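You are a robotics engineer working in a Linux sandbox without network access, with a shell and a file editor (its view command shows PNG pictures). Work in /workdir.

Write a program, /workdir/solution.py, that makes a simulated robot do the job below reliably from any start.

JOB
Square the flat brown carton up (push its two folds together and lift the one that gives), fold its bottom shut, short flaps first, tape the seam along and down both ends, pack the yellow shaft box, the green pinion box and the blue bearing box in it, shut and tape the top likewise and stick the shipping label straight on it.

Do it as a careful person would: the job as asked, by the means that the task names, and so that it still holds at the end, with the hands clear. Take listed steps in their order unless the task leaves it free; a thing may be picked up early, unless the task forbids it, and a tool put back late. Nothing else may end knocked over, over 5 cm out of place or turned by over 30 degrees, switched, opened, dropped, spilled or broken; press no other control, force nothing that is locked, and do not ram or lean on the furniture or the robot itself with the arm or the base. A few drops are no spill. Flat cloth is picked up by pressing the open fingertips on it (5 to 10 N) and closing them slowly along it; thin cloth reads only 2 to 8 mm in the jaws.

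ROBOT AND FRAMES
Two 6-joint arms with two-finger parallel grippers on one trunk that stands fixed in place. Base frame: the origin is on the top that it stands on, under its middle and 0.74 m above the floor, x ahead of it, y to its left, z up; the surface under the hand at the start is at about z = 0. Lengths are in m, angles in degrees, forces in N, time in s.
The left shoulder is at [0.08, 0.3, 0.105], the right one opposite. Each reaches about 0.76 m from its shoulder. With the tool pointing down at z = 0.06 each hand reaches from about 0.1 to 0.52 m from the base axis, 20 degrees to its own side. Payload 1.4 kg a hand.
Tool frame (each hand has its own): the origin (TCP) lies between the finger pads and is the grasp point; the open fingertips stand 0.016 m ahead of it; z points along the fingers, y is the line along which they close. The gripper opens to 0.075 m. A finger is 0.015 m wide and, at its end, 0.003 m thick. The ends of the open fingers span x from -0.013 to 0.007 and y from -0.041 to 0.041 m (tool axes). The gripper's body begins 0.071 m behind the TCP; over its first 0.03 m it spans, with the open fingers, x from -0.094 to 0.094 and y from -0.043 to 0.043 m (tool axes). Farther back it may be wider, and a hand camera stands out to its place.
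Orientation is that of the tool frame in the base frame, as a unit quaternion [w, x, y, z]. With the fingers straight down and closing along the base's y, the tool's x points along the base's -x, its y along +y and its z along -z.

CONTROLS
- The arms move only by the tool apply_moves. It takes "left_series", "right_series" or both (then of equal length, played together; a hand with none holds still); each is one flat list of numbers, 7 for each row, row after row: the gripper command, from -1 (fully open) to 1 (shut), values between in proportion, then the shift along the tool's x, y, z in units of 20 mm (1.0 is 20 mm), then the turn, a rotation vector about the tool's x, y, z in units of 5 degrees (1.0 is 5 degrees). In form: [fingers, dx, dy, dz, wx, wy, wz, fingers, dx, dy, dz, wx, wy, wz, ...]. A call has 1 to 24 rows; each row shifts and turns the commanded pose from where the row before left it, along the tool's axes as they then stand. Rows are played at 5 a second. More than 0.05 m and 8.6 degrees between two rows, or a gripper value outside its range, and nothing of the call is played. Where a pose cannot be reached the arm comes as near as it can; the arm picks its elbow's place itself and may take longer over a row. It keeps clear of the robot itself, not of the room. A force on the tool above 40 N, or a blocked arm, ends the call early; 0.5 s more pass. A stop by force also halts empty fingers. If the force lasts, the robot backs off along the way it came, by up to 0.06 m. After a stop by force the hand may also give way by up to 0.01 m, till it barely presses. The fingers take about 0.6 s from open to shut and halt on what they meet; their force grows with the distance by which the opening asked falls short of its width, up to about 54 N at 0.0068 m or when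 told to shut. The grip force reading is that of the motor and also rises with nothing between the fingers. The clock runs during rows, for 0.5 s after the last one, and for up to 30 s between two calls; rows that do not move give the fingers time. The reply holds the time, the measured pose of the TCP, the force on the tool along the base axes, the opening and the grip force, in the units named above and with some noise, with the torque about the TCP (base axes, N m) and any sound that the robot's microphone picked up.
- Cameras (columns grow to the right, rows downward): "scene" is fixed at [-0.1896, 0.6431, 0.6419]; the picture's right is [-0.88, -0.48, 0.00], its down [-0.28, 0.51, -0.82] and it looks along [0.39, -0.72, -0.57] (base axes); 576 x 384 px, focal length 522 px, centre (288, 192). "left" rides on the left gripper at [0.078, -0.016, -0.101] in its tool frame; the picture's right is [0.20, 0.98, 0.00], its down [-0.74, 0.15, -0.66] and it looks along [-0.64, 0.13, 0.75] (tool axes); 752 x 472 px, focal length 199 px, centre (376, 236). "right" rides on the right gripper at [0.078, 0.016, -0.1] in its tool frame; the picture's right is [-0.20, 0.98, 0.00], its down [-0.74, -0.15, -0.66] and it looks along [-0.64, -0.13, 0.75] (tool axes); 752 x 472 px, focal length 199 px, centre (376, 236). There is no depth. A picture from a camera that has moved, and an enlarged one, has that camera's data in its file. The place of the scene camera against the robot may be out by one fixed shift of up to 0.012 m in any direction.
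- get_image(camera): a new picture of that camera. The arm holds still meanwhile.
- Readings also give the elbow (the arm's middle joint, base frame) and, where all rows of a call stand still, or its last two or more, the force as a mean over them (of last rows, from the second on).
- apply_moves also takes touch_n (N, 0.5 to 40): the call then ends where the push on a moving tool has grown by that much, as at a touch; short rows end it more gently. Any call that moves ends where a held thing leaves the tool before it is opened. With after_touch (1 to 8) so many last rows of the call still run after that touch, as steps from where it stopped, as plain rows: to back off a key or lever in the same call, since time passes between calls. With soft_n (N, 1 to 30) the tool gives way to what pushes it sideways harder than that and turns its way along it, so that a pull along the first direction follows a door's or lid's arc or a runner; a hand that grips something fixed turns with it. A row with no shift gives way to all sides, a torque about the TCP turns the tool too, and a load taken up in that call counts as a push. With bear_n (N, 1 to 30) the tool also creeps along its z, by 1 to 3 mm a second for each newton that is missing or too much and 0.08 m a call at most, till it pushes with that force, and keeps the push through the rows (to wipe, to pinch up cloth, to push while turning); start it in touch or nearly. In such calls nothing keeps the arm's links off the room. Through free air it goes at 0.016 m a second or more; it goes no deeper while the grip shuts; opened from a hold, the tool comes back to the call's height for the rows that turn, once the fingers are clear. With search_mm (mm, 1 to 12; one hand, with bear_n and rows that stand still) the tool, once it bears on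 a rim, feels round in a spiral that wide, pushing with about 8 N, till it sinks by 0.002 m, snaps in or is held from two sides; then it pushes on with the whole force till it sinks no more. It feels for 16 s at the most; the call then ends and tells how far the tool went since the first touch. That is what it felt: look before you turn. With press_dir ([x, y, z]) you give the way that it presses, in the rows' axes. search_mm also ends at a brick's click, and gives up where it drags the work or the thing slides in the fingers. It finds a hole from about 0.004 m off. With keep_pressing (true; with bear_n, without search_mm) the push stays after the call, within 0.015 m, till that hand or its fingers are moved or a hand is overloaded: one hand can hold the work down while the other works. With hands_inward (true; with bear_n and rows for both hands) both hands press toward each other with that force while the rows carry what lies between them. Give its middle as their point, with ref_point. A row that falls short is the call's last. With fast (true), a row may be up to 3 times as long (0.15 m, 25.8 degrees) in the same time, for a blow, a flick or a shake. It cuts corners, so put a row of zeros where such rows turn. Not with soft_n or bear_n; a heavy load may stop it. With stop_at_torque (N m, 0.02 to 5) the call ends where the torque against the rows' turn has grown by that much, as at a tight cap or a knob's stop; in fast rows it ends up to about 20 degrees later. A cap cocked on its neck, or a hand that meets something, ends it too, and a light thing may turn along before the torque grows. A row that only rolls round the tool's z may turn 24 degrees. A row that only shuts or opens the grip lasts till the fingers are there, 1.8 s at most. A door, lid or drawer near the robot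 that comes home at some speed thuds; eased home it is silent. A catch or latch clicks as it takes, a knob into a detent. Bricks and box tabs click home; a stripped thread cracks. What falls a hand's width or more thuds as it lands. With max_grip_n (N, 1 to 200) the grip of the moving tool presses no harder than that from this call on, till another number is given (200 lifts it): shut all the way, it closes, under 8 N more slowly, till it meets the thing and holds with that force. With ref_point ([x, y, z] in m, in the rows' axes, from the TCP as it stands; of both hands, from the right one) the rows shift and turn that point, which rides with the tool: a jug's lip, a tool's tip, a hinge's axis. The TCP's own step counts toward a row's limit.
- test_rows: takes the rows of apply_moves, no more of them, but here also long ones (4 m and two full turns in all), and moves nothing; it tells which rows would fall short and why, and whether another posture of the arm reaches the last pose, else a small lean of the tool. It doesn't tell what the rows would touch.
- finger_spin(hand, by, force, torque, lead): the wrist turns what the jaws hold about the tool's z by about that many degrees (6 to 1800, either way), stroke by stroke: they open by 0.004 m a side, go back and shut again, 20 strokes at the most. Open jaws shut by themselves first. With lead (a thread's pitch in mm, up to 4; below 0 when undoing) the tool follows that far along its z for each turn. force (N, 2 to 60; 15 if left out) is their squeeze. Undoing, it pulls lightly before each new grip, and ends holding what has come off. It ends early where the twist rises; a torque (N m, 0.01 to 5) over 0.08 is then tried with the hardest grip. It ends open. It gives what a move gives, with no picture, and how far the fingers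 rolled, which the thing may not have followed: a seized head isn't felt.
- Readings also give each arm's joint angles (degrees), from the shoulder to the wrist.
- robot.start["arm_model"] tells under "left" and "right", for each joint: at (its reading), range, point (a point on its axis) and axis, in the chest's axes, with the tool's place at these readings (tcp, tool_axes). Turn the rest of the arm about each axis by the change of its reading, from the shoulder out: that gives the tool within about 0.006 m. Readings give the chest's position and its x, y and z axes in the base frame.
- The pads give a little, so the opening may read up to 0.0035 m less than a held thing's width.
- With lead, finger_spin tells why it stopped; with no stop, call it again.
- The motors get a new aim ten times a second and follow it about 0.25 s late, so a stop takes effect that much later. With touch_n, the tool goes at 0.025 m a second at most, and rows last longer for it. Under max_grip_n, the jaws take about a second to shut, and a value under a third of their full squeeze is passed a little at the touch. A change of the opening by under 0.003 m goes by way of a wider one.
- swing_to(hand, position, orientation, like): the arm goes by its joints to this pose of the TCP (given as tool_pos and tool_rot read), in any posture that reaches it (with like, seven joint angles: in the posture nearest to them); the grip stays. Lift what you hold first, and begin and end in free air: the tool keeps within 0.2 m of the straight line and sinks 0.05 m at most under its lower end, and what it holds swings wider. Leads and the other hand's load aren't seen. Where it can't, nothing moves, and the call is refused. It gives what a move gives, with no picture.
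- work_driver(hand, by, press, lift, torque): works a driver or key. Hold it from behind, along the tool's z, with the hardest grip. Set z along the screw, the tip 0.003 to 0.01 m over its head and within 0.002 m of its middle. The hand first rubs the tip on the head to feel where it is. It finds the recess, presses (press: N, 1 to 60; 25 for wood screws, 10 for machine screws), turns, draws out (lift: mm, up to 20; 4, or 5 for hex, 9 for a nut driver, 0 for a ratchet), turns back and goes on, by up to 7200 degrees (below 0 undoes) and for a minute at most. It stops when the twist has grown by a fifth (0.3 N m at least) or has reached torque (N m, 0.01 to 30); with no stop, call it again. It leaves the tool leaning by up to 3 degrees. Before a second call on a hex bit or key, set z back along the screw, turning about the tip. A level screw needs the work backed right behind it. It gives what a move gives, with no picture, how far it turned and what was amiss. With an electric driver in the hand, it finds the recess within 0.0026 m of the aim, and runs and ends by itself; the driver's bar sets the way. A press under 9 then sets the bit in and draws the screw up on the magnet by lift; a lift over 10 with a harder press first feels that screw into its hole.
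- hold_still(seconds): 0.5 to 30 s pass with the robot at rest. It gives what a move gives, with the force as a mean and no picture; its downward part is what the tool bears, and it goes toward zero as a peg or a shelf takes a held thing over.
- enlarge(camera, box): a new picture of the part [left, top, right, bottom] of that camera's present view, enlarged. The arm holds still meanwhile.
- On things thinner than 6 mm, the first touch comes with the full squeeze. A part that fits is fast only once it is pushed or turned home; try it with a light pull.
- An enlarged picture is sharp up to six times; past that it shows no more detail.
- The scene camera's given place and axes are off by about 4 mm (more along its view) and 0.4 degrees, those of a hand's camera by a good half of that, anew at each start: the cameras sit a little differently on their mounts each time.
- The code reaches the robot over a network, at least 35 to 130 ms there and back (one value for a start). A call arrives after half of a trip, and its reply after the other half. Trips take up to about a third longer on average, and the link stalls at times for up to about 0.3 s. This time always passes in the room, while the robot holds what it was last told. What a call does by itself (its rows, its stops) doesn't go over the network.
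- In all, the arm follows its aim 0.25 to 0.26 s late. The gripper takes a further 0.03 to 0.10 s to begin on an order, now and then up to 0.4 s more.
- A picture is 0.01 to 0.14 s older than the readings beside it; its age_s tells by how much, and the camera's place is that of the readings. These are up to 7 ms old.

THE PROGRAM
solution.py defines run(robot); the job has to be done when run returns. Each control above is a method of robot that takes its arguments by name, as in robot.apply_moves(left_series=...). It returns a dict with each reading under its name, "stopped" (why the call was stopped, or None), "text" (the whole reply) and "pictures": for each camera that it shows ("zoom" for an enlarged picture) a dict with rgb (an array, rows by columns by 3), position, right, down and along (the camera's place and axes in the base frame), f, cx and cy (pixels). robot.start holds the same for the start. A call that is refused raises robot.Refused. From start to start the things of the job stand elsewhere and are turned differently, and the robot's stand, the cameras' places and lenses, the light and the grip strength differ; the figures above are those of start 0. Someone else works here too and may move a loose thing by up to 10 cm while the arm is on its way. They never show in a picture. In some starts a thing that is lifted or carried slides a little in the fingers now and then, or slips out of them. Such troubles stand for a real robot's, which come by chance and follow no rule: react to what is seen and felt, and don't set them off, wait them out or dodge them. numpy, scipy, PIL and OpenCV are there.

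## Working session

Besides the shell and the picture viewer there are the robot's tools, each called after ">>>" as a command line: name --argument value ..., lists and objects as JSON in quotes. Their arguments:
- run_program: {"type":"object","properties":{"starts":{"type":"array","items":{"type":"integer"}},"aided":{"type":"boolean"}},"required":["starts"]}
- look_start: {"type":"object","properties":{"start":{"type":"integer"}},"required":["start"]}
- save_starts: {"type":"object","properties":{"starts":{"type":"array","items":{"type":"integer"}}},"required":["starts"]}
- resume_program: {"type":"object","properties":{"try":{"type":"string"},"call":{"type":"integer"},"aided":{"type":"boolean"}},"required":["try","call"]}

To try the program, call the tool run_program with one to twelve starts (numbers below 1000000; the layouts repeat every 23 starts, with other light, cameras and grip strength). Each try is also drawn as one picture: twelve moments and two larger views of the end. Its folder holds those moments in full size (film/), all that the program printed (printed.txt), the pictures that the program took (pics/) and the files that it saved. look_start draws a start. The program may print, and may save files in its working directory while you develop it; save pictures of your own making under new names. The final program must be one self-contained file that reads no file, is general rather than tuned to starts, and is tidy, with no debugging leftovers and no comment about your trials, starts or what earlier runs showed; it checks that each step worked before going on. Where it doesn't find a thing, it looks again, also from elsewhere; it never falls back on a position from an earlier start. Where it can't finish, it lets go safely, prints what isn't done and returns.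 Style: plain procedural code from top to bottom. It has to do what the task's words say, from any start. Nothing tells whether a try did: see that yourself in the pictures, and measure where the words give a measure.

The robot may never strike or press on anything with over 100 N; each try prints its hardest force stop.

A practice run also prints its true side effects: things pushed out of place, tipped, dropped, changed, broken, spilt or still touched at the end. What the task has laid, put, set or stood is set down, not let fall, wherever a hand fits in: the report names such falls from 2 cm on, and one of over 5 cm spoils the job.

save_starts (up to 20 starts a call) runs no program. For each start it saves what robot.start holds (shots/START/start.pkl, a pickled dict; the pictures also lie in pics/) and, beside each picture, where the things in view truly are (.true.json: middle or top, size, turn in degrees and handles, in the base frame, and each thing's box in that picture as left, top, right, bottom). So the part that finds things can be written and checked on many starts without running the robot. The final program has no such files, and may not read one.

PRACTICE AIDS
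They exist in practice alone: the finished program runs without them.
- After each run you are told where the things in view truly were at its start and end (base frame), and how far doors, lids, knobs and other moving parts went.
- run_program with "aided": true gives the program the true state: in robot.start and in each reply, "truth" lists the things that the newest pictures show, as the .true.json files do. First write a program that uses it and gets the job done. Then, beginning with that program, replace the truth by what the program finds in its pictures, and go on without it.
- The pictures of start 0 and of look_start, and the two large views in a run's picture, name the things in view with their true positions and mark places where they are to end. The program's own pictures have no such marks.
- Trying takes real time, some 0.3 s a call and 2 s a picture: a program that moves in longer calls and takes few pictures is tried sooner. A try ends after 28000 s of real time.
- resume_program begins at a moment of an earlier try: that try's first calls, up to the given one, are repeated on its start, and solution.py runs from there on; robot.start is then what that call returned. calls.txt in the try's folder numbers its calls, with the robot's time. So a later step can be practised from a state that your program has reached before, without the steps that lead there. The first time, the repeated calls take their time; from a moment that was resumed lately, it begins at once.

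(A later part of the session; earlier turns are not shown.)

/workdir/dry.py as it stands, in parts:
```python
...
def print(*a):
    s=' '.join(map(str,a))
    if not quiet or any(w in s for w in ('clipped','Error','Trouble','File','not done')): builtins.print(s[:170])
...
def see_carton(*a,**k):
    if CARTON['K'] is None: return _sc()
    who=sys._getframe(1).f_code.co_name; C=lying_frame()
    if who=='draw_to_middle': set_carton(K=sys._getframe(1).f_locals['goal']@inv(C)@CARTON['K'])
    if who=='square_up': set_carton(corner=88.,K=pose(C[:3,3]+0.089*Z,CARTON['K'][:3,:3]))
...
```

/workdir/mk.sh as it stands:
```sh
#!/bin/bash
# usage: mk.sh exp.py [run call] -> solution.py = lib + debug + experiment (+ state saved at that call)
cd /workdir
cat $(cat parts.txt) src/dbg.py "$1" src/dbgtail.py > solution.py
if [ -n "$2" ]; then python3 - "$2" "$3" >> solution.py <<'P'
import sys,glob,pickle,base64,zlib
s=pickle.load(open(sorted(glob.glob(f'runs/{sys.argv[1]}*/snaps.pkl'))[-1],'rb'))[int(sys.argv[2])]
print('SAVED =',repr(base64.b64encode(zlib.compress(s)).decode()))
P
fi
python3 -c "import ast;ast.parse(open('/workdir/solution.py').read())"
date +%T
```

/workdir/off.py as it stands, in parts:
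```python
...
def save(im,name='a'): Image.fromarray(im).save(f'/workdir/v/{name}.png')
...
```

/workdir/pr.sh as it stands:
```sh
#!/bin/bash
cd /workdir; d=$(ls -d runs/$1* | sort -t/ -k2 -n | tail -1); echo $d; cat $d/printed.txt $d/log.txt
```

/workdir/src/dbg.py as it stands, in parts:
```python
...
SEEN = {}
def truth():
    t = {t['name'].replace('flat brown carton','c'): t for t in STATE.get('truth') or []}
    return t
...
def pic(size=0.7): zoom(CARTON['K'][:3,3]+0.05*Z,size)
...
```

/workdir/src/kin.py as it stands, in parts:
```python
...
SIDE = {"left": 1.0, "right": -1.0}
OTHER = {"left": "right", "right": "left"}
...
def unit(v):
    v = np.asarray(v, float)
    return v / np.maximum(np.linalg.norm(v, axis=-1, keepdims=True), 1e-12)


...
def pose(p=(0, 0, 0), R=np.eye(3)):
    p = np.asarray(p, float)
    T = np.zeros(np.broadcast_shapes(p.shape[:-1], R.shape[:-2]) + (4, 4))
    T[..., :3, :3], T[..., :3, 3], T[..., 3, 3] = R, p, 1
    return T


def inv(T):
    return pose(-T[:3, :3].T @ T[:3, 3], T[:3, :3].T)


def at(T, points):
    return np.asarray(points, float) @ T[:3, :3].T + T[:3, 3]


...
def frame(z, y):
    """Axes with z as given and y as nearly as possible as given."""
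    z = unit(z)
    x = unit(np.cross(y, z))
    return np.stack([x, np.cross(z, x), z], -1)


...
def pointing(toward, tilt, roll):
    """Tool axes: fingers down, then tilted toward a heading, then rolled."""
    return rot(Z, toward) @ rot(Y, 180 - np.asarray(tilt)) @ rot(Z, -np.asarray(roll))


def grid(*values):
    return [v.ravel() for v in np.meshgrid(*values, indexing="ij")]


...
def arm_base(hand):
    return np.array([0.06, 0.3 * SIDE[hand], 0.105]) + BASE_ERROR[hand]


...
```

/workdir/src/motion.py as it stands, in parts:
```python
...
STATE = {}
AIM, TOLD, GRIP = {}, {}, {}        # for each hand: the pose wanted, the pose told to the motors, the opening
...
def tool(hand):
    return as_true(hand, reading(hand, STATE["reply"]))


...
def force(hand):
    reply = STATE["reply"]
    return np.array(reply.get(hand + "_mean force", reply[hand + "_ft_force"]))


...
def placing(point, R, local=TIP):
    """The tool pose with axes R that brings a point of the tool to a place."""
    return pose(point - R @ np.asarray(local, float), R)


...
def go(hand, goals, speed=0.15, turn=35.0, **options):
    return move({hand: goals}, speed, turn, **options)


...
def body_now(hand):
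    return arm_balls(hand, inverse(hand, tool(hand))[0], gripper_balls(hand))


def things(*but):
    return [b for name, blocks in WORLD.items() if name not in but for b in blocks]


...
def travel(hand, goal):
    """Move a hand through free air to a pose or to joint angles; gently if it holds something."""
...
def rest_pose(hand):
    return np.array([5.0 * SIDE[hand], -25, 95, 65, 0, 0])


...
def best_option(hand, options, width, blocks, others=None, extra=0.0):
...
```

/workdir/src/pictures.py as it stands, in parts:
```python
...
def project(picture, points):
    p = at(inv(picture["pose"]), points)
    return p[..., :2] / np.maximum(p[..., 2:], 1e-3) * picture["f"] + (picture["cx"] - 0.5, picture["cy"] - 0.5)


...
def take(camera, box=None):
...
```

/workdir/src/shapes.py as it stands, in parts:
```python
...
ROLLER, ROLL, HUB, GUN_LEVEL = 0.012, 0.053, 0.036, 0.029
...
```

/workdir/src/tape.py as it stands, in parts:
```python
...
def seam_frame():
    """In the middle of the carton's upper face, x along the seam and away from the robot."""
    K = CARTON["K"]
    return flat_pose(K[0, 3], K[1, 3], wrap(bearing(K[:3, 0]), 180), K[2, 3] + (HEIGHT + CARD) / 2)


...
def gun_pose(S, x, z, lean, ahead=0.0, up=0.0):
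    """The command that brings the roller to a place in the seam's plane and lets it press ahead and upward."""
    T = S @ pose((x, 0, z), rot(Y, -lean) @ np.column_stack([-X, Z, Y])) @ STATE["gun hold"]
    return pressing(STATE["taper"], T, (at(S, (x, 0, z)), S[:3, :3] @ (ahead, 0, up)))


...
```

```bash
cd /workdir && cat src/tape.py src/dbg.py src/dbgtail.py exp/e25.py off.py
```

```text
# ---------------------------------------------------------------- taping

def seam_frame():
    """In the middle of the carton's upper face, x along the seam and away from the robot."""
    K = CARTON["K"]
    return flat_pose(K[0, 3], K[1, 3], wrap(bearing(K[:3, 0]), 180), K[2, 3] + (HEIGHT + CARD) / 2)


def gun_hold(G):
    """How to hold the gun where it lies: from straight above, or leaning outward as far as the reach asks for."""
    holds = GUN_HOLD @ pose(R=rot(Y, -np.arange(0, 41, 4)))
    return holds[np.argmax(np.minimum(inverse(STATE["taper"], G @ holds)[1], 14))]


def gun_lifted(T):
    inward = heading(bearing(arm_base(STATE["taper"]) - T[:3, 3]))
    return shifted(T, np.outer((0.025, 0.09), Z) + np.outer((0.01, 0.07), inward))


def take_gun():
    hand = STATE["taper"]
    GRIP[hand] = 0.075
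    for _ in range(3):
        seen = PLACE["gun"]
        travel(hand, raised(hand, seen @ gun_hold(seen), 0.07))
        if see_gun(hand) and gap(PLACE["gun"], seen)[0] < 0.02:
            break
    STATE["gun hold"] = gun_hold(PLACE["gun"])
    T = PLACE["gun"] @ STATE["gun hold"]
    GRIP[hand] = 0.06
    go(hand, [raised(hand, T, 0.06), shifted(T, 0.025 * Z), T], 0.08)
    jaws(hand, 0.0, max_grip_n=200)
    if abs(opening(hand) - 0.022) > 0.006:
        raise Slipped("the tape gun is not in the fingers")
    carrying(hand, carried(inv(STATE["gun hold"]), GUN_BALLS), 3.9)
    del WORLD["gun"]
    go(hand, gun_lifted(T), 0.08)


def put_gun_back():
    hand, T = STATE["taper"], STATE["gun home"] @ STATE["gun hold"]
    low, high = gun_lifted(T)
    travel(hand, high)
    go(hand, [low, shifted(T, 0.006 * Z)], 0.08)
    carrying(hand)
    go(hand, T, 0.02)
    jaws(hand, 0.06)
    go(hand, [shifted(T, 0.025 * Z), raised(hand, T, 0.07)])
    set_gun_at(STATE["gun home"])


def gun_pose(S, x, z, lean, ahead=0.0, up=0.0):
    """The command that brings the roller to a place in the seam's plane and lets it press ahead and upward."""
    T = S @ pose((x, 0, z), rot(Y, -lean) @ np.column_stack([-X, Z, Y])) @ STATE["gun hold"]
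    return pressing(STATE["taper"], T, (at(S, (x, 0, z)), S[:3, :3] @ (ahead, 0, up)))


# The roller's way: place along the seam, height over it, the handle's slope, and the push ahead and upward.
# It rounds the carton's edges with little force, for there the soft arm lets it run away.
OUT = LENGTH / 2 + CARD + ROLLER
ONTO_THE_END = [(-OUT - 0.025, -0.058, 76, 0, 0), (-OUT, -0.058, 76, 1, 0), (-OUT, -0.058, 76, 5.5, 0)]
UP_THE_END = [(-OUT, -0.014, 76, 5.5, 0.5), (-OUT, 0, 76, 3.5, 0.5), (-OUT, 0.016, 76, 3.5, 0.3)]
OVER_THE_EDGE = [(-OUT + 0.028, ROLLER, 76, 0, -1), (-OUT + 0.028, ROLLER, 76, 0.3, -6), (-0.07, ROLLER, 78, 0.5, -6.5)]
ALONG_THE_SEAM = [(0, ROLLER, 68, 0.5, -6.5), (0.06, ROLLER, 54, 0.5, -6.5), (0.108, ROLLER, 40, 0.3, -6)]
DOWN_THE_END = [(OUT - ROLLER, ROLLER, 35, 0, -2.5), (OUT + 0.008, 0.004, 32, 0, -1), (OUT + 0.006, -0.018, 28, 0, -0.5),
                (OUT, -0.018, 25, -5.5, -0.5), (OUT, -0.05, 25, -5.5, -0.5), (OUT, -0.08, 27, -5.5, -0.5)]
CUT_OFF = [(OUT, -0.08, slope, -4, 0) for slope in (45, 53, 60, 66)]


def swept(S, way):
    """The balls that the arm with the gun fills on a way."""
    hand = STATE["taper"]
    poses = np.array([gun_pose(S, *step[:3]) for step in way])
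    return arm_balls(hand, inverse(hand, poses)[0], gripper_balls(hand)).reshape(-1, 4)


def roll(way, hold):
    """Lead the gun along a way while the other hand keeps pressing; returns what was heard."""
    S, heard = seam_frame(), ""
    for step in way:
        for _ in range(2):
            stopped = move({STATE["taper"]: gun_pose(S, *step), STATE["packer"]: hold}, 0.05, 22)
            heard += STATE["reply"].get("heard", "")
            gunlog(step)  # DBG
            if not stopped:
                break
    return heard


def roller():
    return (inv(seam_frame()) @ tool(STATE["taper"]) @ inv(STATE["gun hold"]))[:3, 3]


def hold_down(spots, towards, width, push, way):
    """Press the free hand's open fingers on the carton, where the gun will pass them by.

    Returns the pose that presses, the one that touches, and one above that."""
    hand, S = STATE["packer"], seam_frame()
    k, toward, tilt = grid(range(len(spots)), towards, np.arange(10, 61, 5))
    options = S @ touching(np.array(spots)[k], pointing(toward, tilt, 0), -Z, width)
    above = 0.03 if CARTON[upper_end()][1] > 80 else 0.065
    blocks = [carton_at(**{upper_end(): [90] * 4}) + things("carton")] * 2
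    high, low = best_option(hand, np.stack([shifted(options, above * Z), options], 1), width, blocks,
                            [swept(S, way) + (0, 0, 0, 0.015)] * 2, tilt / 150)
    GRIP[hand] = width
    travel(hand, high)
    pressed = pressing(hand, low, (at(low, TIP), -push * Z))
    go(hand, [low, pressed], 0.06)
    set_carton(**{upper_end(): [90] * 4})
    sh("hold", [hand])  # DBG
    return [pressed, low, shifted(low, 0.03 * Z)]


def tape_seam():
    taper, holder = STATE["taper"], STATE["packer"]
    travel(holder, rest_pose(holder))
    for _ in range(4):
        try:
            take_gun()
            travel(taper, gun_pose(seam_frame(), -OUT - 0.04, 0, 76))
            break
        except Slipped:
            carrying(taper)
            see_gun(taper) or see_gun("scene")
    mark("gun ready")  # DBG
    lay_tape()
    travel(holder, rest_pose(holder))
    see_carton()
    put_gun_back()


def lay_tape():
    holder = STATE["packer"]
    hold = hold_down([(0.088, 0, 0)], np.arange(-35, 36, 5), 0.075, 14, ONTO_THE_END + UP_THE_END + OVER_THE_EDGE)
    see_carton()
    roll(ONTO_THE_END, hold[0])
    roll(UP_THE_END, hold[0])
    if roller()[0] < -OUT + 0.012:
        raise Trouble("the roller did not get over the edge")
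    roll(OVER_THE_EDGE, hold[0])
    go(holder, hold[1:], 0.08)
    see_carton()
    hold = hold_down([(x, -0.063, 0) for x in (-0.03, 0, 0.03)], np.arange(70, 111, 10), 0.06, 14, OVER_THE_EDGE + ALONG_THE_SEAM + DOWN_THE_END)
    roll(ALONG_THE_SEAM + DOWN_THE_END, hold[0])
    for step in CUT_OFF:
        if "snap" in roll([step], hold[0]):
            break
    roll([(OUT + 0.05, -0.06, step[2], 0, 0), (OUT + 0.05, 0.03, 58, 0, 0)], hold[0])
    go(holder, hold[1:], 0.08)


def shut_and_tape():
    crease_short_flaps()
    see_carton()
    mark("short flaps")  # DBG
    bring(level_pose(SEAM_HEADING))
    mark("yawed")  # DBG
    crease_long_flaps()
    see_carton()
    mark("long flaps")  # DBG
    tape_seam()
    mark("taped")  # DBG

import time, pickle, json
np.set_printoptions(precision=4, suppress=True, linewidth=200)
T0 = time.time()
import builtins
def print(*a):
    with open('log.txt', 'a') as f: builtins.print(*a, file=f)
SEEN = {}
def truth():
    t = {t['name'].replace('flat brown carton','c'): t for t in STATE.get('truth') or []}
    return t
_note = note
def note(reply):
    if 'truth' in reply:
        STATE['truth'] = reply['truth']; SEEN.update(truth())
    odd = [l for l in reply['text'].splitlines() if not re.match(r'(heard: (rip|snap|, )*$|clock|left_|right_|chest|stopped|stops so far|(left|right) joints allow)', l)]
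    if odd: print('   TEXT', f"{reply['clock']:.0f}", ' / '.join(odd)[:300])
    return _note(reply)
REC = []
_play = play
def play(tracks, **o):
    snap(STATE['robot'].n)
    why = _play(tracks, **o)
    r = STATE['reply']
    for h in tracks: REC.append((h, r['clock'], AIM[h], tool(h), r[h+'_ft_force'], r[h+'_ft_torque'], why))
    return why
WN = ('right','front','left','back')
CT = dict(corner=2.0, bottom=[0.]*4, top=[0.]*4)
def true_carton():
    """K, corner, bottom, top from the truth"""
    t = truth()
    for n in ('left','right','back'):
        if f'c {n} wall' in t: CT['corner'] = 180 - t[f'c {n} wall']['now'] if n == 'back' else t[f'c {n} wall']['now']
    for e in ('bottom','top'):
        for k, n in enumerate(WN):
            if f'c {n} {e} flap' in t: CT[e][k] = t[f'c {n} {e} flap']['now']
    B = carton_blocks(pose(), CT['corner'], CT['bottom'], CT['top']); a, b = [], []
    for k, n in enumerate(WN):
        w = t.get('c' if n == 'front' else f'c {n} wall')
        if w: a.append(B[k][0][:3,3]); b.append(w['centre'])
        for j, e, s in ((4,'bottom',-1),(8,'top',1)):
            w = t.get(f'c {n} {e} flap')
            if w:
                a += [B[j+k][0][:3,3], at(B[j+k][0], -s*FLAP/2*Z)]; b += [w['centre'], w['pivot']]
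    if len(a) >= 4:
        a, b = np.array(a), np.array(b)
        if np.linalg.svd(a - a.mean(0))[1][1] > 0.03:
            R, rs = Rotation.align_vectors(b - b.mean(0), a - a.mean(0)); R = R.as_matrix()
            CT['K'] = pose(b.mean(0) - R @ a.mean(0), R); CT['res'] = rs; CT['fresh'] = True
            return CT
    CT['fresh'] = False
    return CT
def cs():
    c = true_carton(); t = truth()
    if not c['fresh']: return '(no carton)'
    K = c['K']; f = lambda e: ','.join(f"{c[e][k]:.0f}" + ('' if f'c {n} {e} flap' in t else '?') for k, n in enumerate(WN))
    up = K[2,:3]; k = np.argmax(np.abs(up))
    return f"K{K[:3,3].round(3)} yaw{bearing(K[:3,0] if k else K[:3,1]):.0f} up{'+' if up[k]>0 else '-'}{'xyz'[k]}~{np.degrees(np.arccos(min(1,abs(up[k])))):.0f} c{c['corner']:.0f} b[{f('bottom')}] t[{f('top')}]" + (f" RES{c['res']:.3f}" if c['res'] > 0.008 else '')
def sh(tag, hands=('left','right'), things=True):
    r = STATE['reply']
    s = f"[{r['clock']:.0f}s/{time.time()-T0:.0f}] {tag}:"
    for h in hands:
        s += f" {h[0]}{np.round(at(tool(h),TIP),3)} e{np.round(lag(h)*1000).astype(int)} {gap(tool(h),AIM[h])[1]:.0f}d F{np.round(force(h)).astype(int)}" + (f" w{opening(h):.4f}" if abs(opening(h)-GRIP[h])>0.001 else '')
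    print(re.sub(r' +', ' ', s + (' | ' + cs() if things and truth() else '')).replace('[ ','['))
def zoom(p, size=0.5):
    sc = STATE.get('scene0')
    if sc is None:
        sc = STATE['robot'].start['pictures'].get('scene')
        sc = dict(sc, pose=camera_pose(sc)) if sc else take('scene')
        STATE['scene0'] = sc
    u, v = project(sc, p); w = size / 2 * sc['f'] / np.linalg.norm(sc['pose'][:3,3] - p); w = min(w, 288); h = w * 2 / 3
    u = np.clip(u, w, 576 - w); v = np.clip(v, h, 384 - h)
    return take('scene', [u - w, v - h, u + w, v + h])
def tp(p, head=0, tilt=0, roll=0):
    return pose(p, pointing(head, tilt, roll))
def chk(hand, Ts):
    for T in np.reshape(Ts, (-1,4,4)):
        q, m = inverse(hand, T)
        if m < 1: print('UNREACHABLE', hand, T[:3,3], q.round(0), round(m,1))
    return Ts
KNOWN=('yellow shaft box','green pinion box','blue bearing box','label feeder','leaflet','shipping label')
def others():
    for n,t in truth().items():
        if n not in KNOWN and n != 'red tape gun' and not n.startswith('c ') and n!='c': print('      ',{k:v for k,v in t.items() if k not in ('size','foot_top_z') or 'gun' not in n})
    r=STATE['reply']; e={k: v for k, v in r.items() if k not in ('truth','text','pictures','clock','stopped') and not k.startswith(('left','right','chest','stop'))}
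    if e: print('      ',e)
def true_world():
    for n, t in SEEN.items():
        if n != 'c' and not n.startswith('c ') and 'size' in t and 'centre' in t: WORLD[n] = [block(pose(t['centre'], rot(Z, t['yaw'])), t['size'])]
    c = true_carton()
    if 'K' in c: WORLD['carton'] = carton_blocks(c['K'], c['corner'], c['bottom'], c['top'])
    return c
L, R = ['left'], ['right']
def sync():
    c = true_world()
    if not c['fresh']: take('scene'); c = true_world()
    set_carton(K=c['K'], corner=c['corner'], bottom=list(c['bottom']), top=list(c['top'])); return c['K']
def pic(size=0.7): zoom(CARTON['K'][:3,3]+0.05*Z,size)
def wait(t): note(STATE['robot'].hold_still(seconds=t))
def gunlog(step):
    h=STATE['taper']; S=seam_frame(); G=inv(S)@tool(h)@inv(STATE['gun hold']); t=truth().get('red tape gun'); c=true_carton()
    print(re.sub(r' +',' ',f"#{STATE['robot'].n} d{((G[:3,3]-(step[0],0,step[1]))*1000).round()} a{np.degrees(np.arctan2(-G[2,0],-G[0,0])):.0f} err{t and (1000*(at(inv(S),t['centre'])-at(G,(-.1415,.0505,0)))).round()} K{(at(inv(S),c['K'][:3,3])[:2]*1000).round()} {wrap(bearing(c['K'][:3,0])-bearing(S[:3,0]),180):.0f} {STATE['reply'].get('heard','')}".replace('. ',' ').replace('.]',']').replace('[ ','[')))

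_run = run
SNAPS = {}
def snap(n):
    keep = {k: v for k, v in STATE.items() if k not in ('robot', 'reply', 'why', 'scene0', 'truth')}
    SNAPS[n] = pickle.dumps({'n': n, 'STATE': keep, **{k: globals()[k] for k in ('AIM', 'TOLD', 'WEIGHT', 'GRIP', 'LOAD', 'WORLD', 'CARTON', 'PLACE', 'SEEN', 'CT', 'HOME', 'EYE', 'JOINT_ERROR', 'BASE_ERROR') if k in globals()}})
class Counting:
    def __init__(s, robot, n): s.__dict__.update(robot=robot, n=n, start=robot.start, Refused=robot.Refused)
    def __getattr__(s, name):
        def call(**k):
            s.n in SNAPS or snap(s.n); reply = getattr(s.robot, name)(**k); s.n += 1
            return reply
        return call
def mark(tag): print(f"== call {STATE['robot'].n}: {tag}")
def run(robot):
    import traceback, base64, zlib
    saved = pickle.loads(zlib.decompress(base64.b64decode(SAVED))) if 'SAVED' in globals() else None
    robot = Counting(robot, saved['n'] if saved else 0)
    if saved:
        connect(robot)
        for k, v in saved.items():
            if k != 'n': globals()[k].update(v)
        if 'TOLD' not in saved: TOLD.update({h: as_read(h, AIM[h]) for h in SIDE})
    try: _run(robot)
    except Exception: print(''.join([l for l in traceback.format_exc().splitlines(True) if '^^' not in l and '~~' not in l][-9:])[-1200:])
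    snap(robot.n); mark('end')
    pickle.dump(REC, open('rec.pkl', 'wb')); pickle.dump(SNAPS, open('snaps.pkl', 'wb'))
def run(robot):
    travel('left',rest_pose('left')); pack(); mark('packed')
    crease_short_flaps(); see_carton(); mark("short flaps"); pic(0.5)
    assert min(CARTON['top'][::2])>83
    crease_long_flaps(); see_carton(); mark("long flaps"); pic(0.5)
    assert min(CARTON['top'][1::2])>40
    tape_seam(); mark('taped'); pic(0.5)
# offline helpers
import json,glob,pickle,sys,os
from PIL import Image
for f in open('/workdir/parts.txt').read().split(): exec(open('/workdir/'+f).read())
np.set_printoptions(precision=4,suppress=True,linewidth=200)
def load(path):
    path=sorted(glob.glob('/workdir/'+path))[0].rsplit('.',1)[0]
    d=json.load(open(path+'.json')); d['rgb']=np.array(Image.open(path+'.png').convert('RGB')); d['pose']=camera_pose(d); return d
def tp(p, head=0, tilt=0, roll=0):
    return pose(p, rot(Z, head) @ rot(Y, 180 - tilt) @ rot(Z, -roll))
def save(im,name='a'): Image.fromarray(im).save(f'/workdir/v/{name}.png')
def fake(ql=None,qr=None):
    """offline robot state"""
    r={'clock':0}
    for h,q in (('left',ql),('right',qr)):
        T=forward(h,rest_pose(h) if q is None else q)[0]; x,y,z,w=Rotation.from_matrix(T[:3,:3]).as_quat()
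        r[h+'_tool_pos']=T[:3,3]; r[h+'_tool_rot']=[w,x,y,z]; r[h+'_width']=0.0; carrying(h); set_aim(h,T); GRIP[h]=0.075
    STATE['reply']=r
def cam(eye,look=(0.22,0,0.12),f=700,W=480,H=400):
    z=unit(np.subtract(look,eye)); R=frame(z,-Z if abs(z[2])<0.99 else -X); return dict(pose=pose(eye,R),f=f,cx=W/2,cy=H/2,W=W,H=H)
def render(c,balls,blocks):
    W,H=c['W'],c['H']; d=unit(rays(c,np.stack(np.meshgrid(np.arange(W),np.arange(H)),-1))); e=c['pose'][:3,3]
    t=np.where(d[...,2]<0,-e[2]/np.minimum(d[...,2],-1e-6),9); P=e+d*t[...,None]
    im=np.zeros((H,W,3))+(150+20*((np.floor(P[...,0]*10)+np.floor(P[...,1]*10))%2))[...,None]; dep=t.copy(); light=unit([0.3,-0.5,0.8])
    for T,h in blocks:
        o=at(inv(T),e); dd=d@T[:3,:3]; dd=np.where(np.abs(dd)<1e-9,1e-9,dd); t1=(-h-o)/dd; t2=(h-o)/dd; lo=np.minimum(t1,t2); tn=lo.max(-1); ok=(tn<np.maximum(t1,t2).min(-1))&(tn<dep)&(tn>0)
        s=0.55+0.45*np.abs(T[:3,:3].T@light)[lo.argmax(-1)]; im[ok]=s[ok][:,None]*[220,160,90]; dep[ok]=tn[ok]
    for B,col in zip(balls,([90,120,255],[90,220,120],[255,80,80],[200,200,200])):
        for b in B:
            u,v=project(c,b[:3]); r=b[3]*c['f']/max(0.05,np.linalg.norm(b[:3]-e))*1.4+2; sl=np.s_[max(0,int(v-r)):max(0,int(v+r)),max(0,int(u-r)):max(0,int(u+r))]
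            m=d[sl]@(b[:3]-e); disc=m**2-np.sum((b[:3]-e)**2)+b[3]**2; tn=m-np.sqrt(np.maximum(disc,0)); ok=(disc>0)&(tn<dep[sl])
            n=(e+d[sl]*tn[...,None]-b[:3])/b[3]; im[sl][ok]=(0.6+0.4*(n@light))[ok][:,None]*col; dep[sl][ok]=tn[ok]
    return im.clip(0,255).astype(np.uint8)
def body(hand,T,w=0.0,load=np.zeros((0,4))):
    return arm_balls(hand,inverse(hand,T)[0],np.vstack([finger_balls(w),palm_balls(hand),load]))
def tr(s):
    d={}
    for c in ('scene','left','right'):
        for t in json.load(open(f'/workdir/shots/{s}/pics/000_{c}.true.json'))['things']: d[t['name']]=t
    return d
def restore(run,n):
    S=pickle.load(open(sorted(glob.glob(f'/workdir/runs/{run}*/snaps.pkl'))[-1],'rb')); v=pickle.loads(S[n]); fake()
    for k,x in v.items():
        if k!='n' and k in globals(): globals()[k].update(x)
    r=STATE['reply']
    for h in SIDE:
        T=as_read(h,AIM[h]); x,y,z,w=Rotation.from_matrix(T[:3,:3]).as_quat(); r[h+'_tool_pos']=T[:3,3]; r[h+'_tool_rot']=[w,x,y,z]; r[h+'_width']=GRIP[h]
def recs(run,t0,t1,hand=None):
    for h,c,A,T,F,M,why in pickle.load(open(sorted(glob.glob(f'/workdir/runs/{run}*/rec.pkl'))[-1],'rb')):
        if t0<=c<=t1 and hand in (None,h): print(h[0],round(c),A[:3,3].round(3),inverse(h,A)[0].round().astype(int),round(inverse(h,A)[1]),(inverse(h,T)[0]-inverse(h,A)[0]).round().astype(int),np.round(F).astype(int),(why or '')[:30])
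```

```bash
cd /workdir && ls runs/053_start5 runs/053_start5/pics | tail -30; grep -n "" runs/053_start5/calls.txt | sed -n '248,278p' | cut -c1-200; cat exp/e17.py
```

```text
runs/053_start5:
calls.txt
film
film.png
log.txt
pics
printed.txt
rec.pkl
snaps.pkl
solution.py

runs/053_start5/pics:
242_right.json
242_right.png
253_right.json
253_right.png
264_right.json
264_right.png
285_scene.json
285_scene.png
286_zoom.json
286_zoom.png
292_zoom.json
292_zoom.png
295_left.json
295_left.png
345_zoom.json
345_zoom.png
248:248 484.1 s apply_moves
249:249 485.9 s apply_moves
250:250 487.4 s apply_moves
251:251 488.6 s apply_moves
252:252 490.2 s apply_moves
253:253 491.4 s apply_moves
254:254 492.4 s apply_moves
255:255 493.5 s apply_moves
256:256 495.1 s apply_moves
257:257 496.5 s apply_moves
258:258 498.9 s apply_moves
259:259 501.1 s apply_moves
260:260 503.4 s apply_moves
261:261 506.0 s apply_moves
262:262 508.8 s apply_moves
263:263 511.3 s apply_moves
264:264 512.5 s apply_moves
265:265 513.7 s apply_moves
266:266 515.1 s apply_moves
267:267 516.5 s apply_moves
268:268 518.0 s apply_moves
269:269 519.4 s apply_moves
270:270 521.2 s apply_moves
271:271 522.4 s apply_moves
272:272 523.7 s apply_moves
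273:273 524.7 s apply_moves
274:274 526.9 s apply_moves
275:275 529.4 s apply_moves
276:276 531.2 s apply_moves
277:277 533.8 s apply_moves
278:278 537.9 s apply_moves
def run(robot):
    gun(0.124,0.012,35,(0,-2)); gun(0.135,0.008,32,(0,-0.5)); gun(0.138,-0.008,28,(0,-0.5)); gun(0.136,-0.012,25,(-2,-0.5)); gun(0.136,-0.03,25,(-4,-0.5)); gun(0.136,-0.065,25,(-4,-0.5)); pic(0.5); mark('down')
    for a in (35,45,52,60,68): gun(0.136,-0.065,a,(-4,0))
    pic(0.5); gun(0.19,-0.065,65); gun(0.19,0.03,65); pic(0.5)
```

```bash
cd /workdir && cat >> src/pictures.py <<'E'


def mount(hand):
    """The hand camera's nominal pose in the tool's frame."""
    side = SIDE[hand]
    return pose((0.078, -0.016 * side, -0.1), frame((-0.64, 0.13 * side, 0.75), (-0.74, 0.15 * side, -0.66)))


def look(hand, eye, target):
    """Take a hand's camera near a place and picture a target from there, clear of the fingers."""
    toward, tilt, roll, k = grid(np.arange(0, 360, 20), np.arange(0, 91, 15), np.arange(-120, 121, 30), range(3))
    eyes = eye + np.outer((0, 0.04, 0.08), unit(arm_base(hand) + 0.3 * Z - eye))[k]
    options = placing(eyes, pointing(toward, tilt, roll), mount(hand)[:3, 3])
    seen = np.einsum("nji,nj->ni", (options @ mount(hand))[:, :3, :3], unit(target - eyes))
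    extra = 6 * (1 - seen @ unit((0, -0.42, 1))) + 0.3 * k
    travel(hand, best_option(hand, options[extra < 2, None], GRIP[hand], [things()], [body_now(OTHER[hand])], extra[extra < 2])[0])
    return take(hand)
E
cat > exp/e26.py <<'E'
def run(robot):
    S=seam_frame()
    for h,e,t in (('right',(-0.24,-0.08,0.12),(-0.124,0,-0.04)),('right',(0.27,-0.03,0.1),(0.124,0,-0.04)),('right',(-0.05,-0.05,0.25),(0,0,0))):
        try: p=look(h,at(S,e),at(S,t)); u,v=project(p,at(S,t)); take(h,[max(0,u-150),max(0,v-94),u+150,v+94])
        except Trouble as x: print(x)
    travel('right',rest_pose('right'))
    t=np.array(SEEN['shipping label']['centre']); print(SEEN['shipping label'],SEEN['label feeder'])
    for e in ((0.15,-0.02,0.12),(0.05,-0.16,0.06),(0.0,0,0.25)):
        try: p=look('left',t+e,t); u,v=project(p,t); take('left',[max(0,u-130),max(0,v-82),u+130,v+82])
        except Trouble as x: print(x)
E
./mk.sh exp/e26.py 053 285; cat dry.py sheet.py; python3 dry.py 5 -q | tail
```

```text
02:20:52
# kinematic dry run: python3 dry.py START [-q]
import sys,json,pickle,time,builtins
start=int(sys.argv[1]); quiet='-q' in sys.argv
exec(compile(open('/workdir/solution.py').read(),'solution.py','exec'))
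def print(*a):
    s=' '.join(map(str,a))
    if not quiet or any(w in s for w in ('clipped','Error','Trouble','File','not done')): builtins.print(s[:170])
class Fake:
    class Refused(Exception): pass
    def __init__(s):
        s.start=pickle.load(open(f'/workdir/shots/{start}/start.pkl','rb'))
        s.truth={}
        for c in ('scene','left','right'):
            for t in json.load(open(f'/workdir/shots/{start}/pics/000_{c}.true.json'))['things']: s.truth[t['name']]=t
        s.start['truth']=list(s.truth.values()); s.r=dict(s.start); STATE['reply']=s.r; s.T={h:tool(h) for h in SIDE}; s.calls=0
        if 'SAVED' in globals():
            import zlib,base64; v=pickle.loads(zlib.decompress(base64.b64decode(SAVED))); s.T=dict(v.get('TOLD',v['AIM'])); s.start=s.reply(); s.w=0.022
    def reply(s):
        s.calls+=1
        for h in SIDE:
            x,y,z,w=Rotation.from_matrix(s.T[h][:3,:3]).as_quat(); s.r[h+'_tool_pos']=s.T[h][:3,3].copy(); s.r[h+'_tool_rot']=[w,x,y,z]
        s.r['text']=''; return dict(s.r)
    def apply_moves(s,fast=False,**k):
        for h in SIDE:
            if h+'_series' in k:
                rows=np.reshape(k[h+'_series'],(-1,7))
                for r in rows:
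                    if np.linalg.norm(r[1:4])*0.02>0.05*(3 if fast else 1) or np.linalg.norm(r[4:])*5>8.6*(3 if fast else 1) or abs(r[0])>1: raise s.Refused(f'row {r}')
                    s.T[h]=s.T[h]@pose(r[1:4]*0.02,turned_by(np.radians(r[4:]*5)))
                s.r[h+'_width']=(1-r[0])*0.0375
                if r[0]>0.99:
                    near=[n for n in BOXES if n in PLACE and np.linalg.norm(PLACE[n][:3,3]-AIM[h][:3,3])<0.03]
                    if near: s.w=BOXES[near[0]][1]
                    elif 'gun' in PLACE and gap(PLACE['gun']@GUN_HOLD,AIM[h])[0]<0.03: s.w=0.022
                    elif not len(LOAD[h]): continue
                    s.r[h+'_width']=s.w
        s.r['clock']+=len(rows)*0.2+0.6; return s.reply()
    def hold_still(s,seconds): s.r['clock']+=seconds; return s.reply()
    def get_image(s,camera): return {'pictures':{camera:s.start['pictures'][camera]}}
    def enlarge(s,camera,box): return {'pictures':{'zoom':s.start['pictures'][camera]}}
_sc=see_carton
def see_carton(*a,**k):
    if CARTON['K'] is None: return _sc()
    who=sys._getframe(1).f_code.co_name; C=lying_frame()
    if who=='draw_to_middle': set_carton(K=sys._getframe(1).f_locals['goal']@inv(C)@CARTON['K'])
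    if who=='square_up': set_carton(corner=88.,K=pose(C[:3,3]+0.089*Z,CARTON['K'][:3,:3]))
def see_box(n,c):
    if n not in PLACE: put(n,flat_pose(0.3,-0.3,0,0.01),BOXES[n])
    return True
def gunlog(s): pass
def sh(tag,*a): print(f"[{STATE['reply']['clock']:.0f}s/{time.time()-T0:.0f}]",tag)
import os; os.chdir('/tmp')
f=Fake(); run(f); builtins.print(start,'clock',round(f.r['clock']),'calls',f.calls,'cpu',round(time.time()-T0))
import sys,glob,os
from PIL import Image, ImageDraw
# usage: sheet.py [run-prefix|-] [cols] [first] [last] [width] [pattern]
a=sys.argv[1:]+[None]*6
run=sorted(glob.glob('/workdir/runs/'+(a[0] if a[0] and a[0]!='-' else '')+'*'),key=lambda p:int(os.path.basename(p).split('_')[0]))[-1]
cols=int(a[1] or 3); W=int(a[4] or 576)
fs=sorted(glob.glob(run+'/'+(a[5] or 'pics/*.png')))
fs=[f for f in fs if '/pics/000_' not in f]
fs=fs[int(a[2] or 0):int(a[3] or 999)]
H=W*2//3
S=Image.new('RGB',(cols*W,max(8,H*((len(fs)+cols-1)//cols))))
for k,f in enumerate(fs):
    im=Image.open(f).convert('RGB'); s=min(W/im.width,H/im.height); im=im.resize((int(im.width*s),int(im.height*s)),Image.LANCZOS)
    ImageDraw.Draw(im).text((3,3),os.path.basename(f)[:-4],fill=(255,255,0))
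    S.paste(im,((k%cols)*W,(k//cols)*H))
S.save('/workdir/v/a.png'); print(run,len(fs),S.size)
5 clock 19 calls 8 cpu 0
```

>>> resume_program --try "053_start5" --call 285 --aided true

```text
start 5: the program ran to its end; ended at 569 s after 19 calls; force stops 0; side effects: none; picture: runs/054_start5/film.png
truly, at the start (base frame, m): flat brown carton middle [0.316, 0.24, 0.002], turned 101.0 degrees; yellow shaft box middle [0.191, 0.015, 0.017], turned -5.0 degrees; flat brown carton inside top [0.359, 0.249, 0.089], turned 101.0 degrees; green pinion box middle [0.181, -0.083, 0.015], turned -57.0 degrees; blue bearing box middle [0.326, -0.017, 0.01], turned 109.0 degrees; shipping label middle [0.085, 0.606, 0.075], turned 89.0 degrees; flat brown carton front bottom flap middle [0.408, 0.258, 0.002], turned to 0.0 degrees (shut 90.0, open 0.0); flat brown carton left bottom flap middle [0.411, 0.223, 0.009], turned to 0.0 degrees (shut 90.0, open 0.0); flat brown carton left wall middle [0.322, 0.206, 0.009], turned to 2.0 degrees (shut 90.0, open 0.0); flat brown carton back bottom flap middle [0.374, 0.425, 0.012], turned to 0.0 degrees (shut 90.0, open 0.0); flat brown carton back wall middle [0.282, 0.407, 0.012], turned to 178.0 degrees (shut 90.0, open 0.0); flat brown carton front top flap middle [0.224, 0.222, 0.002], turned to 0.0 degrees (shut 90.0, open 0.0); flat brown carton left top flap middle [0.234, 0.188, 0.009], turned to 0.0 degrees (shut 90.0, open 0.0); flat brown carton back top flap middle [0.19, 0.388, 0.012], turned to 0.0 degrees (shut 90.0, open 0.0); red tape gun middle [0.264, 0.67, 0.029], turned -90.0 degrees
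truly, at the end (base frame, m): flat brown carton middle [0.281, -0.083, 0.052], turned -153.0 degrees; shipping label middle [0.085, 0.606, 0.075], turned 89.0 degrees; label feeder middle [0.052, 0.607, 0.038], turned 89.0 degrees; red tape gun middle [0.268, 0.674, 0.029], turned -90.0 degrees; flat brown carton front top flap middle [0.261, -0.044, 0.103], turned to 90.2 degrees (shut 90.0, open 0.0); flat brown carton right top flap middle [0.171, -0.04, 0.099], turned to 89.9 degrees (shut 90.0, open 0.0); leaflet middle [-0.141, 0.305, 0.133], turned 99.0 degrees; flat brown carton left top flap middle [0.312, 0.029, 0.099], turned to 89.9 degrees (shut 90.0, open 0.0); flat brown carton right wall middle [0.132, -0.06, 0.052], turned to 89.4 degrees (shut 90.0, open 0.0); flat brown carton back top flap middle [0.221, 0.033, 0.103], turned to 90.1 degrees (shut 90.0, open 0.0); flat brown carton left wall middle [0.35, 0.049, 0.052], turned to 89.4 degrees (shut 90.0, open 0.0)
truly, parts that move: flat brown carton front bottom flap turns from 90 (shut) to 0 (open) degrees: 0 at the start, 0 to 90 on the way, 90 at the end; flat brown carton left bottom flap turns from 90 (shut) to 0 (open) degrees: 0 at the start, 0 to 89.9 on the way, 89.7 at the end; flat brown carton left wall turns from 90 (shut) to 0 (open) degrees: 2 at the start, 2 to 89.4 on the way, 89.4 at the end; flat brown carton back bottom flap turns from 90 (shut) to 0 (open) degrees: 0 at the start, 0 to 90 on the way, 90 at the end; flat brown carton back wall turns from 90 (shut) to 0 (open) degrees: 178 at the start, 90.6 to 178 on the way, 90.6 at the end; flat brown carton front top flap turns from 90 (shut) to 0 (open) degrees: 0 at the start, 0 to 90.3 on the way, 90.2 at the end;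 flat brown carton left top flap turns from 90 (shut) to 0 (open) degrees: 0 at the start, 0 to 124.6 on the way, 89.9 at the end; flat brown carton back top flap turns from 90 (shut) to 0 (open) degrees: 0 at the start, -0.5 to 90.3 on the way, 90.1 at the end
```

```bash
cd /workdir && ./pr.sh | cut -c1-700; python3 sheet.py - 3 0 99 520 'pics/*zoom.png'
```

```text
runs/054_start5
   TEXT 548 2.01 times; it has an f, cx and cy of its own
   option right 475 cost 0.07 margin 26 room 0.062
   option right 42 cost 1.53 margin 12 room 0.045
   option right 459 cost 0.39 margin 12 room 0.062
{'name': 'shipping label', 'centre': [0.085, 0.606, 0.075], 'size': [0.076, 0.1, 0.0], 'yaw': 89.0, 'tilt': 0, 'foot_top_z': [0.074, 0.076]} {'name': 'label feeder', 'centre': [0.052, 0.607, 0.038], 'size': [0.12, 0.118, 0.075], 'yaw': 89.0, 'tilt': 0, 'foot_top_z': [0.0, 0.075]}
   option left 344 cost 0.24 margin 23 room 0.059
   option left 457 cost 0.06 margin 28 room 0.050
   option left 422 cost 0.67 margin 24 room 0.017
== call 304: end
/workdir/runs/054_start5 7 (1560, 1038)
```

View /workdir/v/a.png

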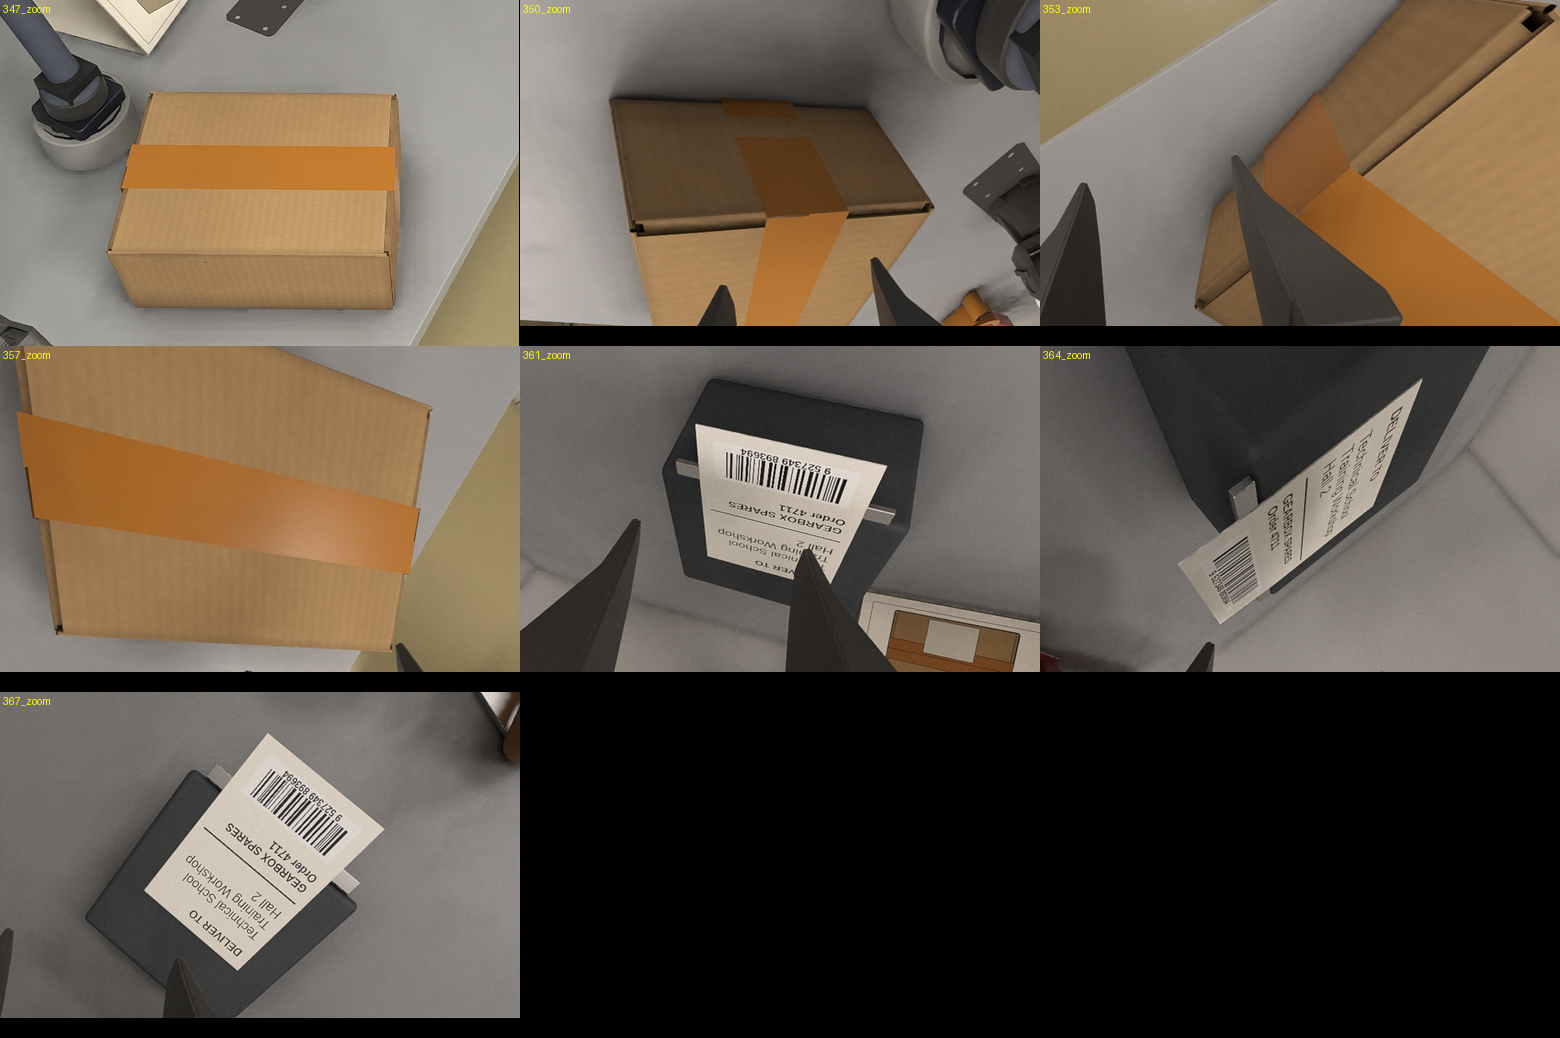

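```bash
cd /workdir && grep -h -n -E "rip|snap" runs/03[89]*/log.txt runs/04[0-4]*/log.txt runs/05[0-2]*/log.txt | cut -c1-200 | head -50; cat runs/040*/log.txt | cut -c1-200; python3 -c "
from PIL import Image
a=Image.open('runs/054_start5/pics/350_zoom.png'); b=Image.open('runs/054_start5/pics/353_zoom.png'); print(a.size)
S=Image.new('RGB',(1400,560)); S.paste(a.crop((240,110,540,350)).resize((700,560),Image.LANCZOS),(0,0)); S.paste(b.crop((230,100,580,380)).resize((700,560),Image.LANCZOS),(700,0)); S.save('v/a.png')"
```

```text
8:   TEXT 238 heard: rip
10:       {'heard': 'rip'}
11:   TEXT 240 heard: rip
13:       {'heard': 'rip'}
15:   TEXT 242 heard: rip
17:       {'heard': 'rip'}
19:   TEXT 246 heard: rip
21:       {'heard': 'rip'}
1:   TEXT 246 heard: rip
6:   TEXT 256 heard: rip, rip
8:       {'heard': 'rip, rip'}
9:   TEXT 259 heard: rip, rip
11:       {'heard': 'rip, rip'}
12:   TEXT 262 heard: rip, rip
14:       {'heard': 'rip, rip'}
19:   TEXT 269 heard: rip
21:       {'heard': 'rip'}
23:   TEXT 271 heard: rip
25:       {'heard': 'rip'}
27:   TEXT 274 heard: rip
29:       {'heard': 'rip'}
30:   TEXT 276 heard: rip, snap
32:       {'heard': 'rip, snap'}
1:   TEXT 262 heard: rip, rip
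5:   TEXT 267 heard: rip
7:       {'heard': 'rip'}
13:   TEXT 275 heard: snap
15:       {'heard': 'snap'}
53:#252 d[12 4 -9] a78 err[-6 7 -1] K[5 0] -0 rip
54:#253 d[15 6 -15] a79 err[-6 7 -2] K[7 1] -1 rip
67:#265 d[-29 4 -10] a39 err[-6 2 5] K[46 -43] -27 snap
   TEXT 262 heard: rip, rip
#152 0.124 0.012 35 (0, -2) roller[131 1 2] a36 ax[-0.01 0.02] err[0 3 5] F[-3 1 -6] K[0.254 0.011 0.136] yaw32 up-z~0 c89 b[90,90,90,90]
#153 0.135 0.008 32 (0, -0.5) roller[138 1 4] a33 ax[-0.01 0.01] err[-0 3 5] F[-2 0 -4] K[0.254 0.011 0.136] yaw32 up-z~0 c89 b[90,90,90,90]
#154 0.138 -0.008 28 (0, -0.5) roller[143 -1 -10] a29 ax[-0.01 -0 ] err[1 3 4] F[ 4 -3 -2] K[0.254 0.011 0.136] yaw32 up-z~0 c89 b[90,90,90,90]
   TEXT 267 heard: rip
#155 0.136 -0.012 25 (-2, -0.5) roller[134 -1 -9] a25 ax[ 0.01 -0.01] err[3 3 5] F[ 5 -3 -1] K[0.254 0.011 0.136] yaw32 up-z~0 c89 b[90,90,90,90]
       {'heard': 'rip'}
#156 0.136 -0.03 25 (-4, -0.5) roller[132 1 -27] a25 ax[0.01 0.01] err[3 4 5] F[ 3 -0 -2] K[0.252 0.01 0.136] yaw32 up-z~0 c89 b[90,90,90,90]
#157 0.136 -0.065 25 (-4, -0.5) roller[132 2 -61] a25 ax[0.01 0 ] err[4 4 5] F[ 5 -1 -3] K[0.252 0.01 0.136] yaw32 up-z~0 c89 b[90,90,90,90]
== call 159: down
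#160 0.136 -0.065 35 (-4, 0) roller[132 2 -64] a34 ax[0.01 0.01] err[3 5 4] F[ 5 -1 -7] K[0.252 0.01 0.136] yaw32 up-z~0 c89 b[90,90,90,90]
#161 0.136 -0.065 45 (-4, 0) roller[132 2 -63] a44 ax[0.01 0.01] err[4 5 4] F[ 7 -1 -2] K[0.252 0.01 0.136] yaw32 up-z~0 c89 b[90,90,90,90]
   TEXT 275 heard: snap
#162 0.136 -0.065 52 (-4, 0) roller[128 3 -63] a50 ax[0.01 0.01] err[3 5 5] F[ 4 -0 -4] K[0.248 0.008 0.136] yaw34 up-z~0 c89 b[90,90,90,90]
       {'heard': 'snap'}
#163 0.136 -0.065 60 (-4, 0) roller[131 0 -60] a59 ax[0 0] err[3 5 4] F[ 6 0 -2] K[0.247 0.007 0.136] yaw33 up-z~0 c89 b[90,90,90,90]
#164 0.136 -0.065 68 (-4, 0) roller[135 -5 -51] a68 ax[ 0 -0.03] err[2 5 5] F[ 4 -1 -0] K[0.247 0.007 0.136] yaw33 up-z~0 c89 b[90,90,90,90]
#166 0.19 -0.065 65 (0, 0) roller[191 -0 -66] a65 ax[-0.01 0.01] err[-1 4 5] F[-2 1 -5] K[0.247 0.007 0.136] yaw33 up-z~0 c89 b[90,90,90,90]
#167 0.19 0.03 65 (0, 0) roller[192 -2 32] a65 ax[-0.01 -0 ] err[0 5 5] F[-1 2 -6] K[0.247 0.007 0.136] yaw33 up-z~0 c89 b[90,90,90,90]
== call 168: end
(752, 472)
```

View /workdir/v/a.png

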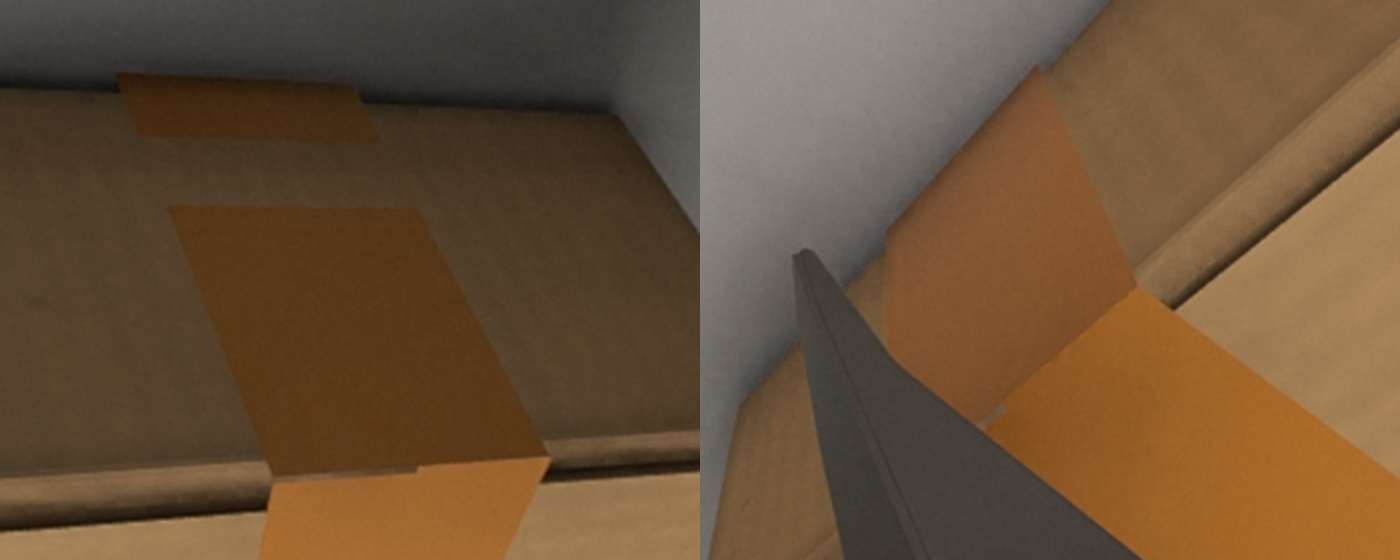

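```bash
cd /workdir && cat > exp/e27.py <<'E'
def run(robot):
    h='left'; travel('right',rest_pose('right')); see_carton(); S0=seam_frame()
    def g(y,x,F,z=ROLLER,a=62,sp=0.012):
        S=S0@pose(y*Y); go(h,gun_pose(S,x,z,a,0,-F),sp,20); t=truth().get('red tape gun')
        G=inv(S0)@tool(h)@inv(STATE['gun hold'])
        print(f"y{y*1000:.0f} x{x*1000:.0f} F{F} z{z*1000:.0f} ->",(G[:3,3]*1000).round().astype(int),round(force(h)[2]),STATE['reply'].get('heard',''))
    y=-0.055
    travel(h,gun_pose(S0@pose(y*Y),-0.09,0.04,62))
    g(y,-0.09,0,sp=0.04)
    for k,F in enumerate((2,2.5,3,3.5,4,4.5,5,5.5,6,7,7)): g(y,-0.09+0.005*k,F)
    pic(0.45)
    g(y,-0.04,1.5,sp=0.03)
    for x in (-0.03,-0.02,-0.01,0,0.01): g(y,x,1.5)
    pic(0.45)
    g(y,0.01,7,sp=0.03)
    for x in (0.015,0.02,0.03,0.04,0.035,0.03,0.04,0.05): g(y,x,7)
    pic(0.45)
    for z in np.arange(0.012,0.15,0.015): g(y,0.05,0,z,sp=0.03)
    pic(0.45)
    y=0.055
    travel(h,gun_pose(S0@pose(y*Y),-0.07,0.04,62)); g(y,-0.07,0,sp=0.04); g(y,-0.07,7,sp=0.03)
    for x in (-0.075,-0.08,-0.075,-0.07,-0.06,-0.05,-0.04,-0.03): g(y,x,7)
    g(y,0.03,7,sp=0.05)
    g(y,0.03,0,0.03,sp=0.05)
    for x in np.arange(0.045,0.2,0.015): g(y,x,0,0.03,55,sp=0.03)
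    pic(0.45)
E
./mk.sh exp/e27.py 053 277;  python3 dry.py 5 -q | tail
```

```text
02:31:05
5 clock 96 calls 66 cpu 0
```

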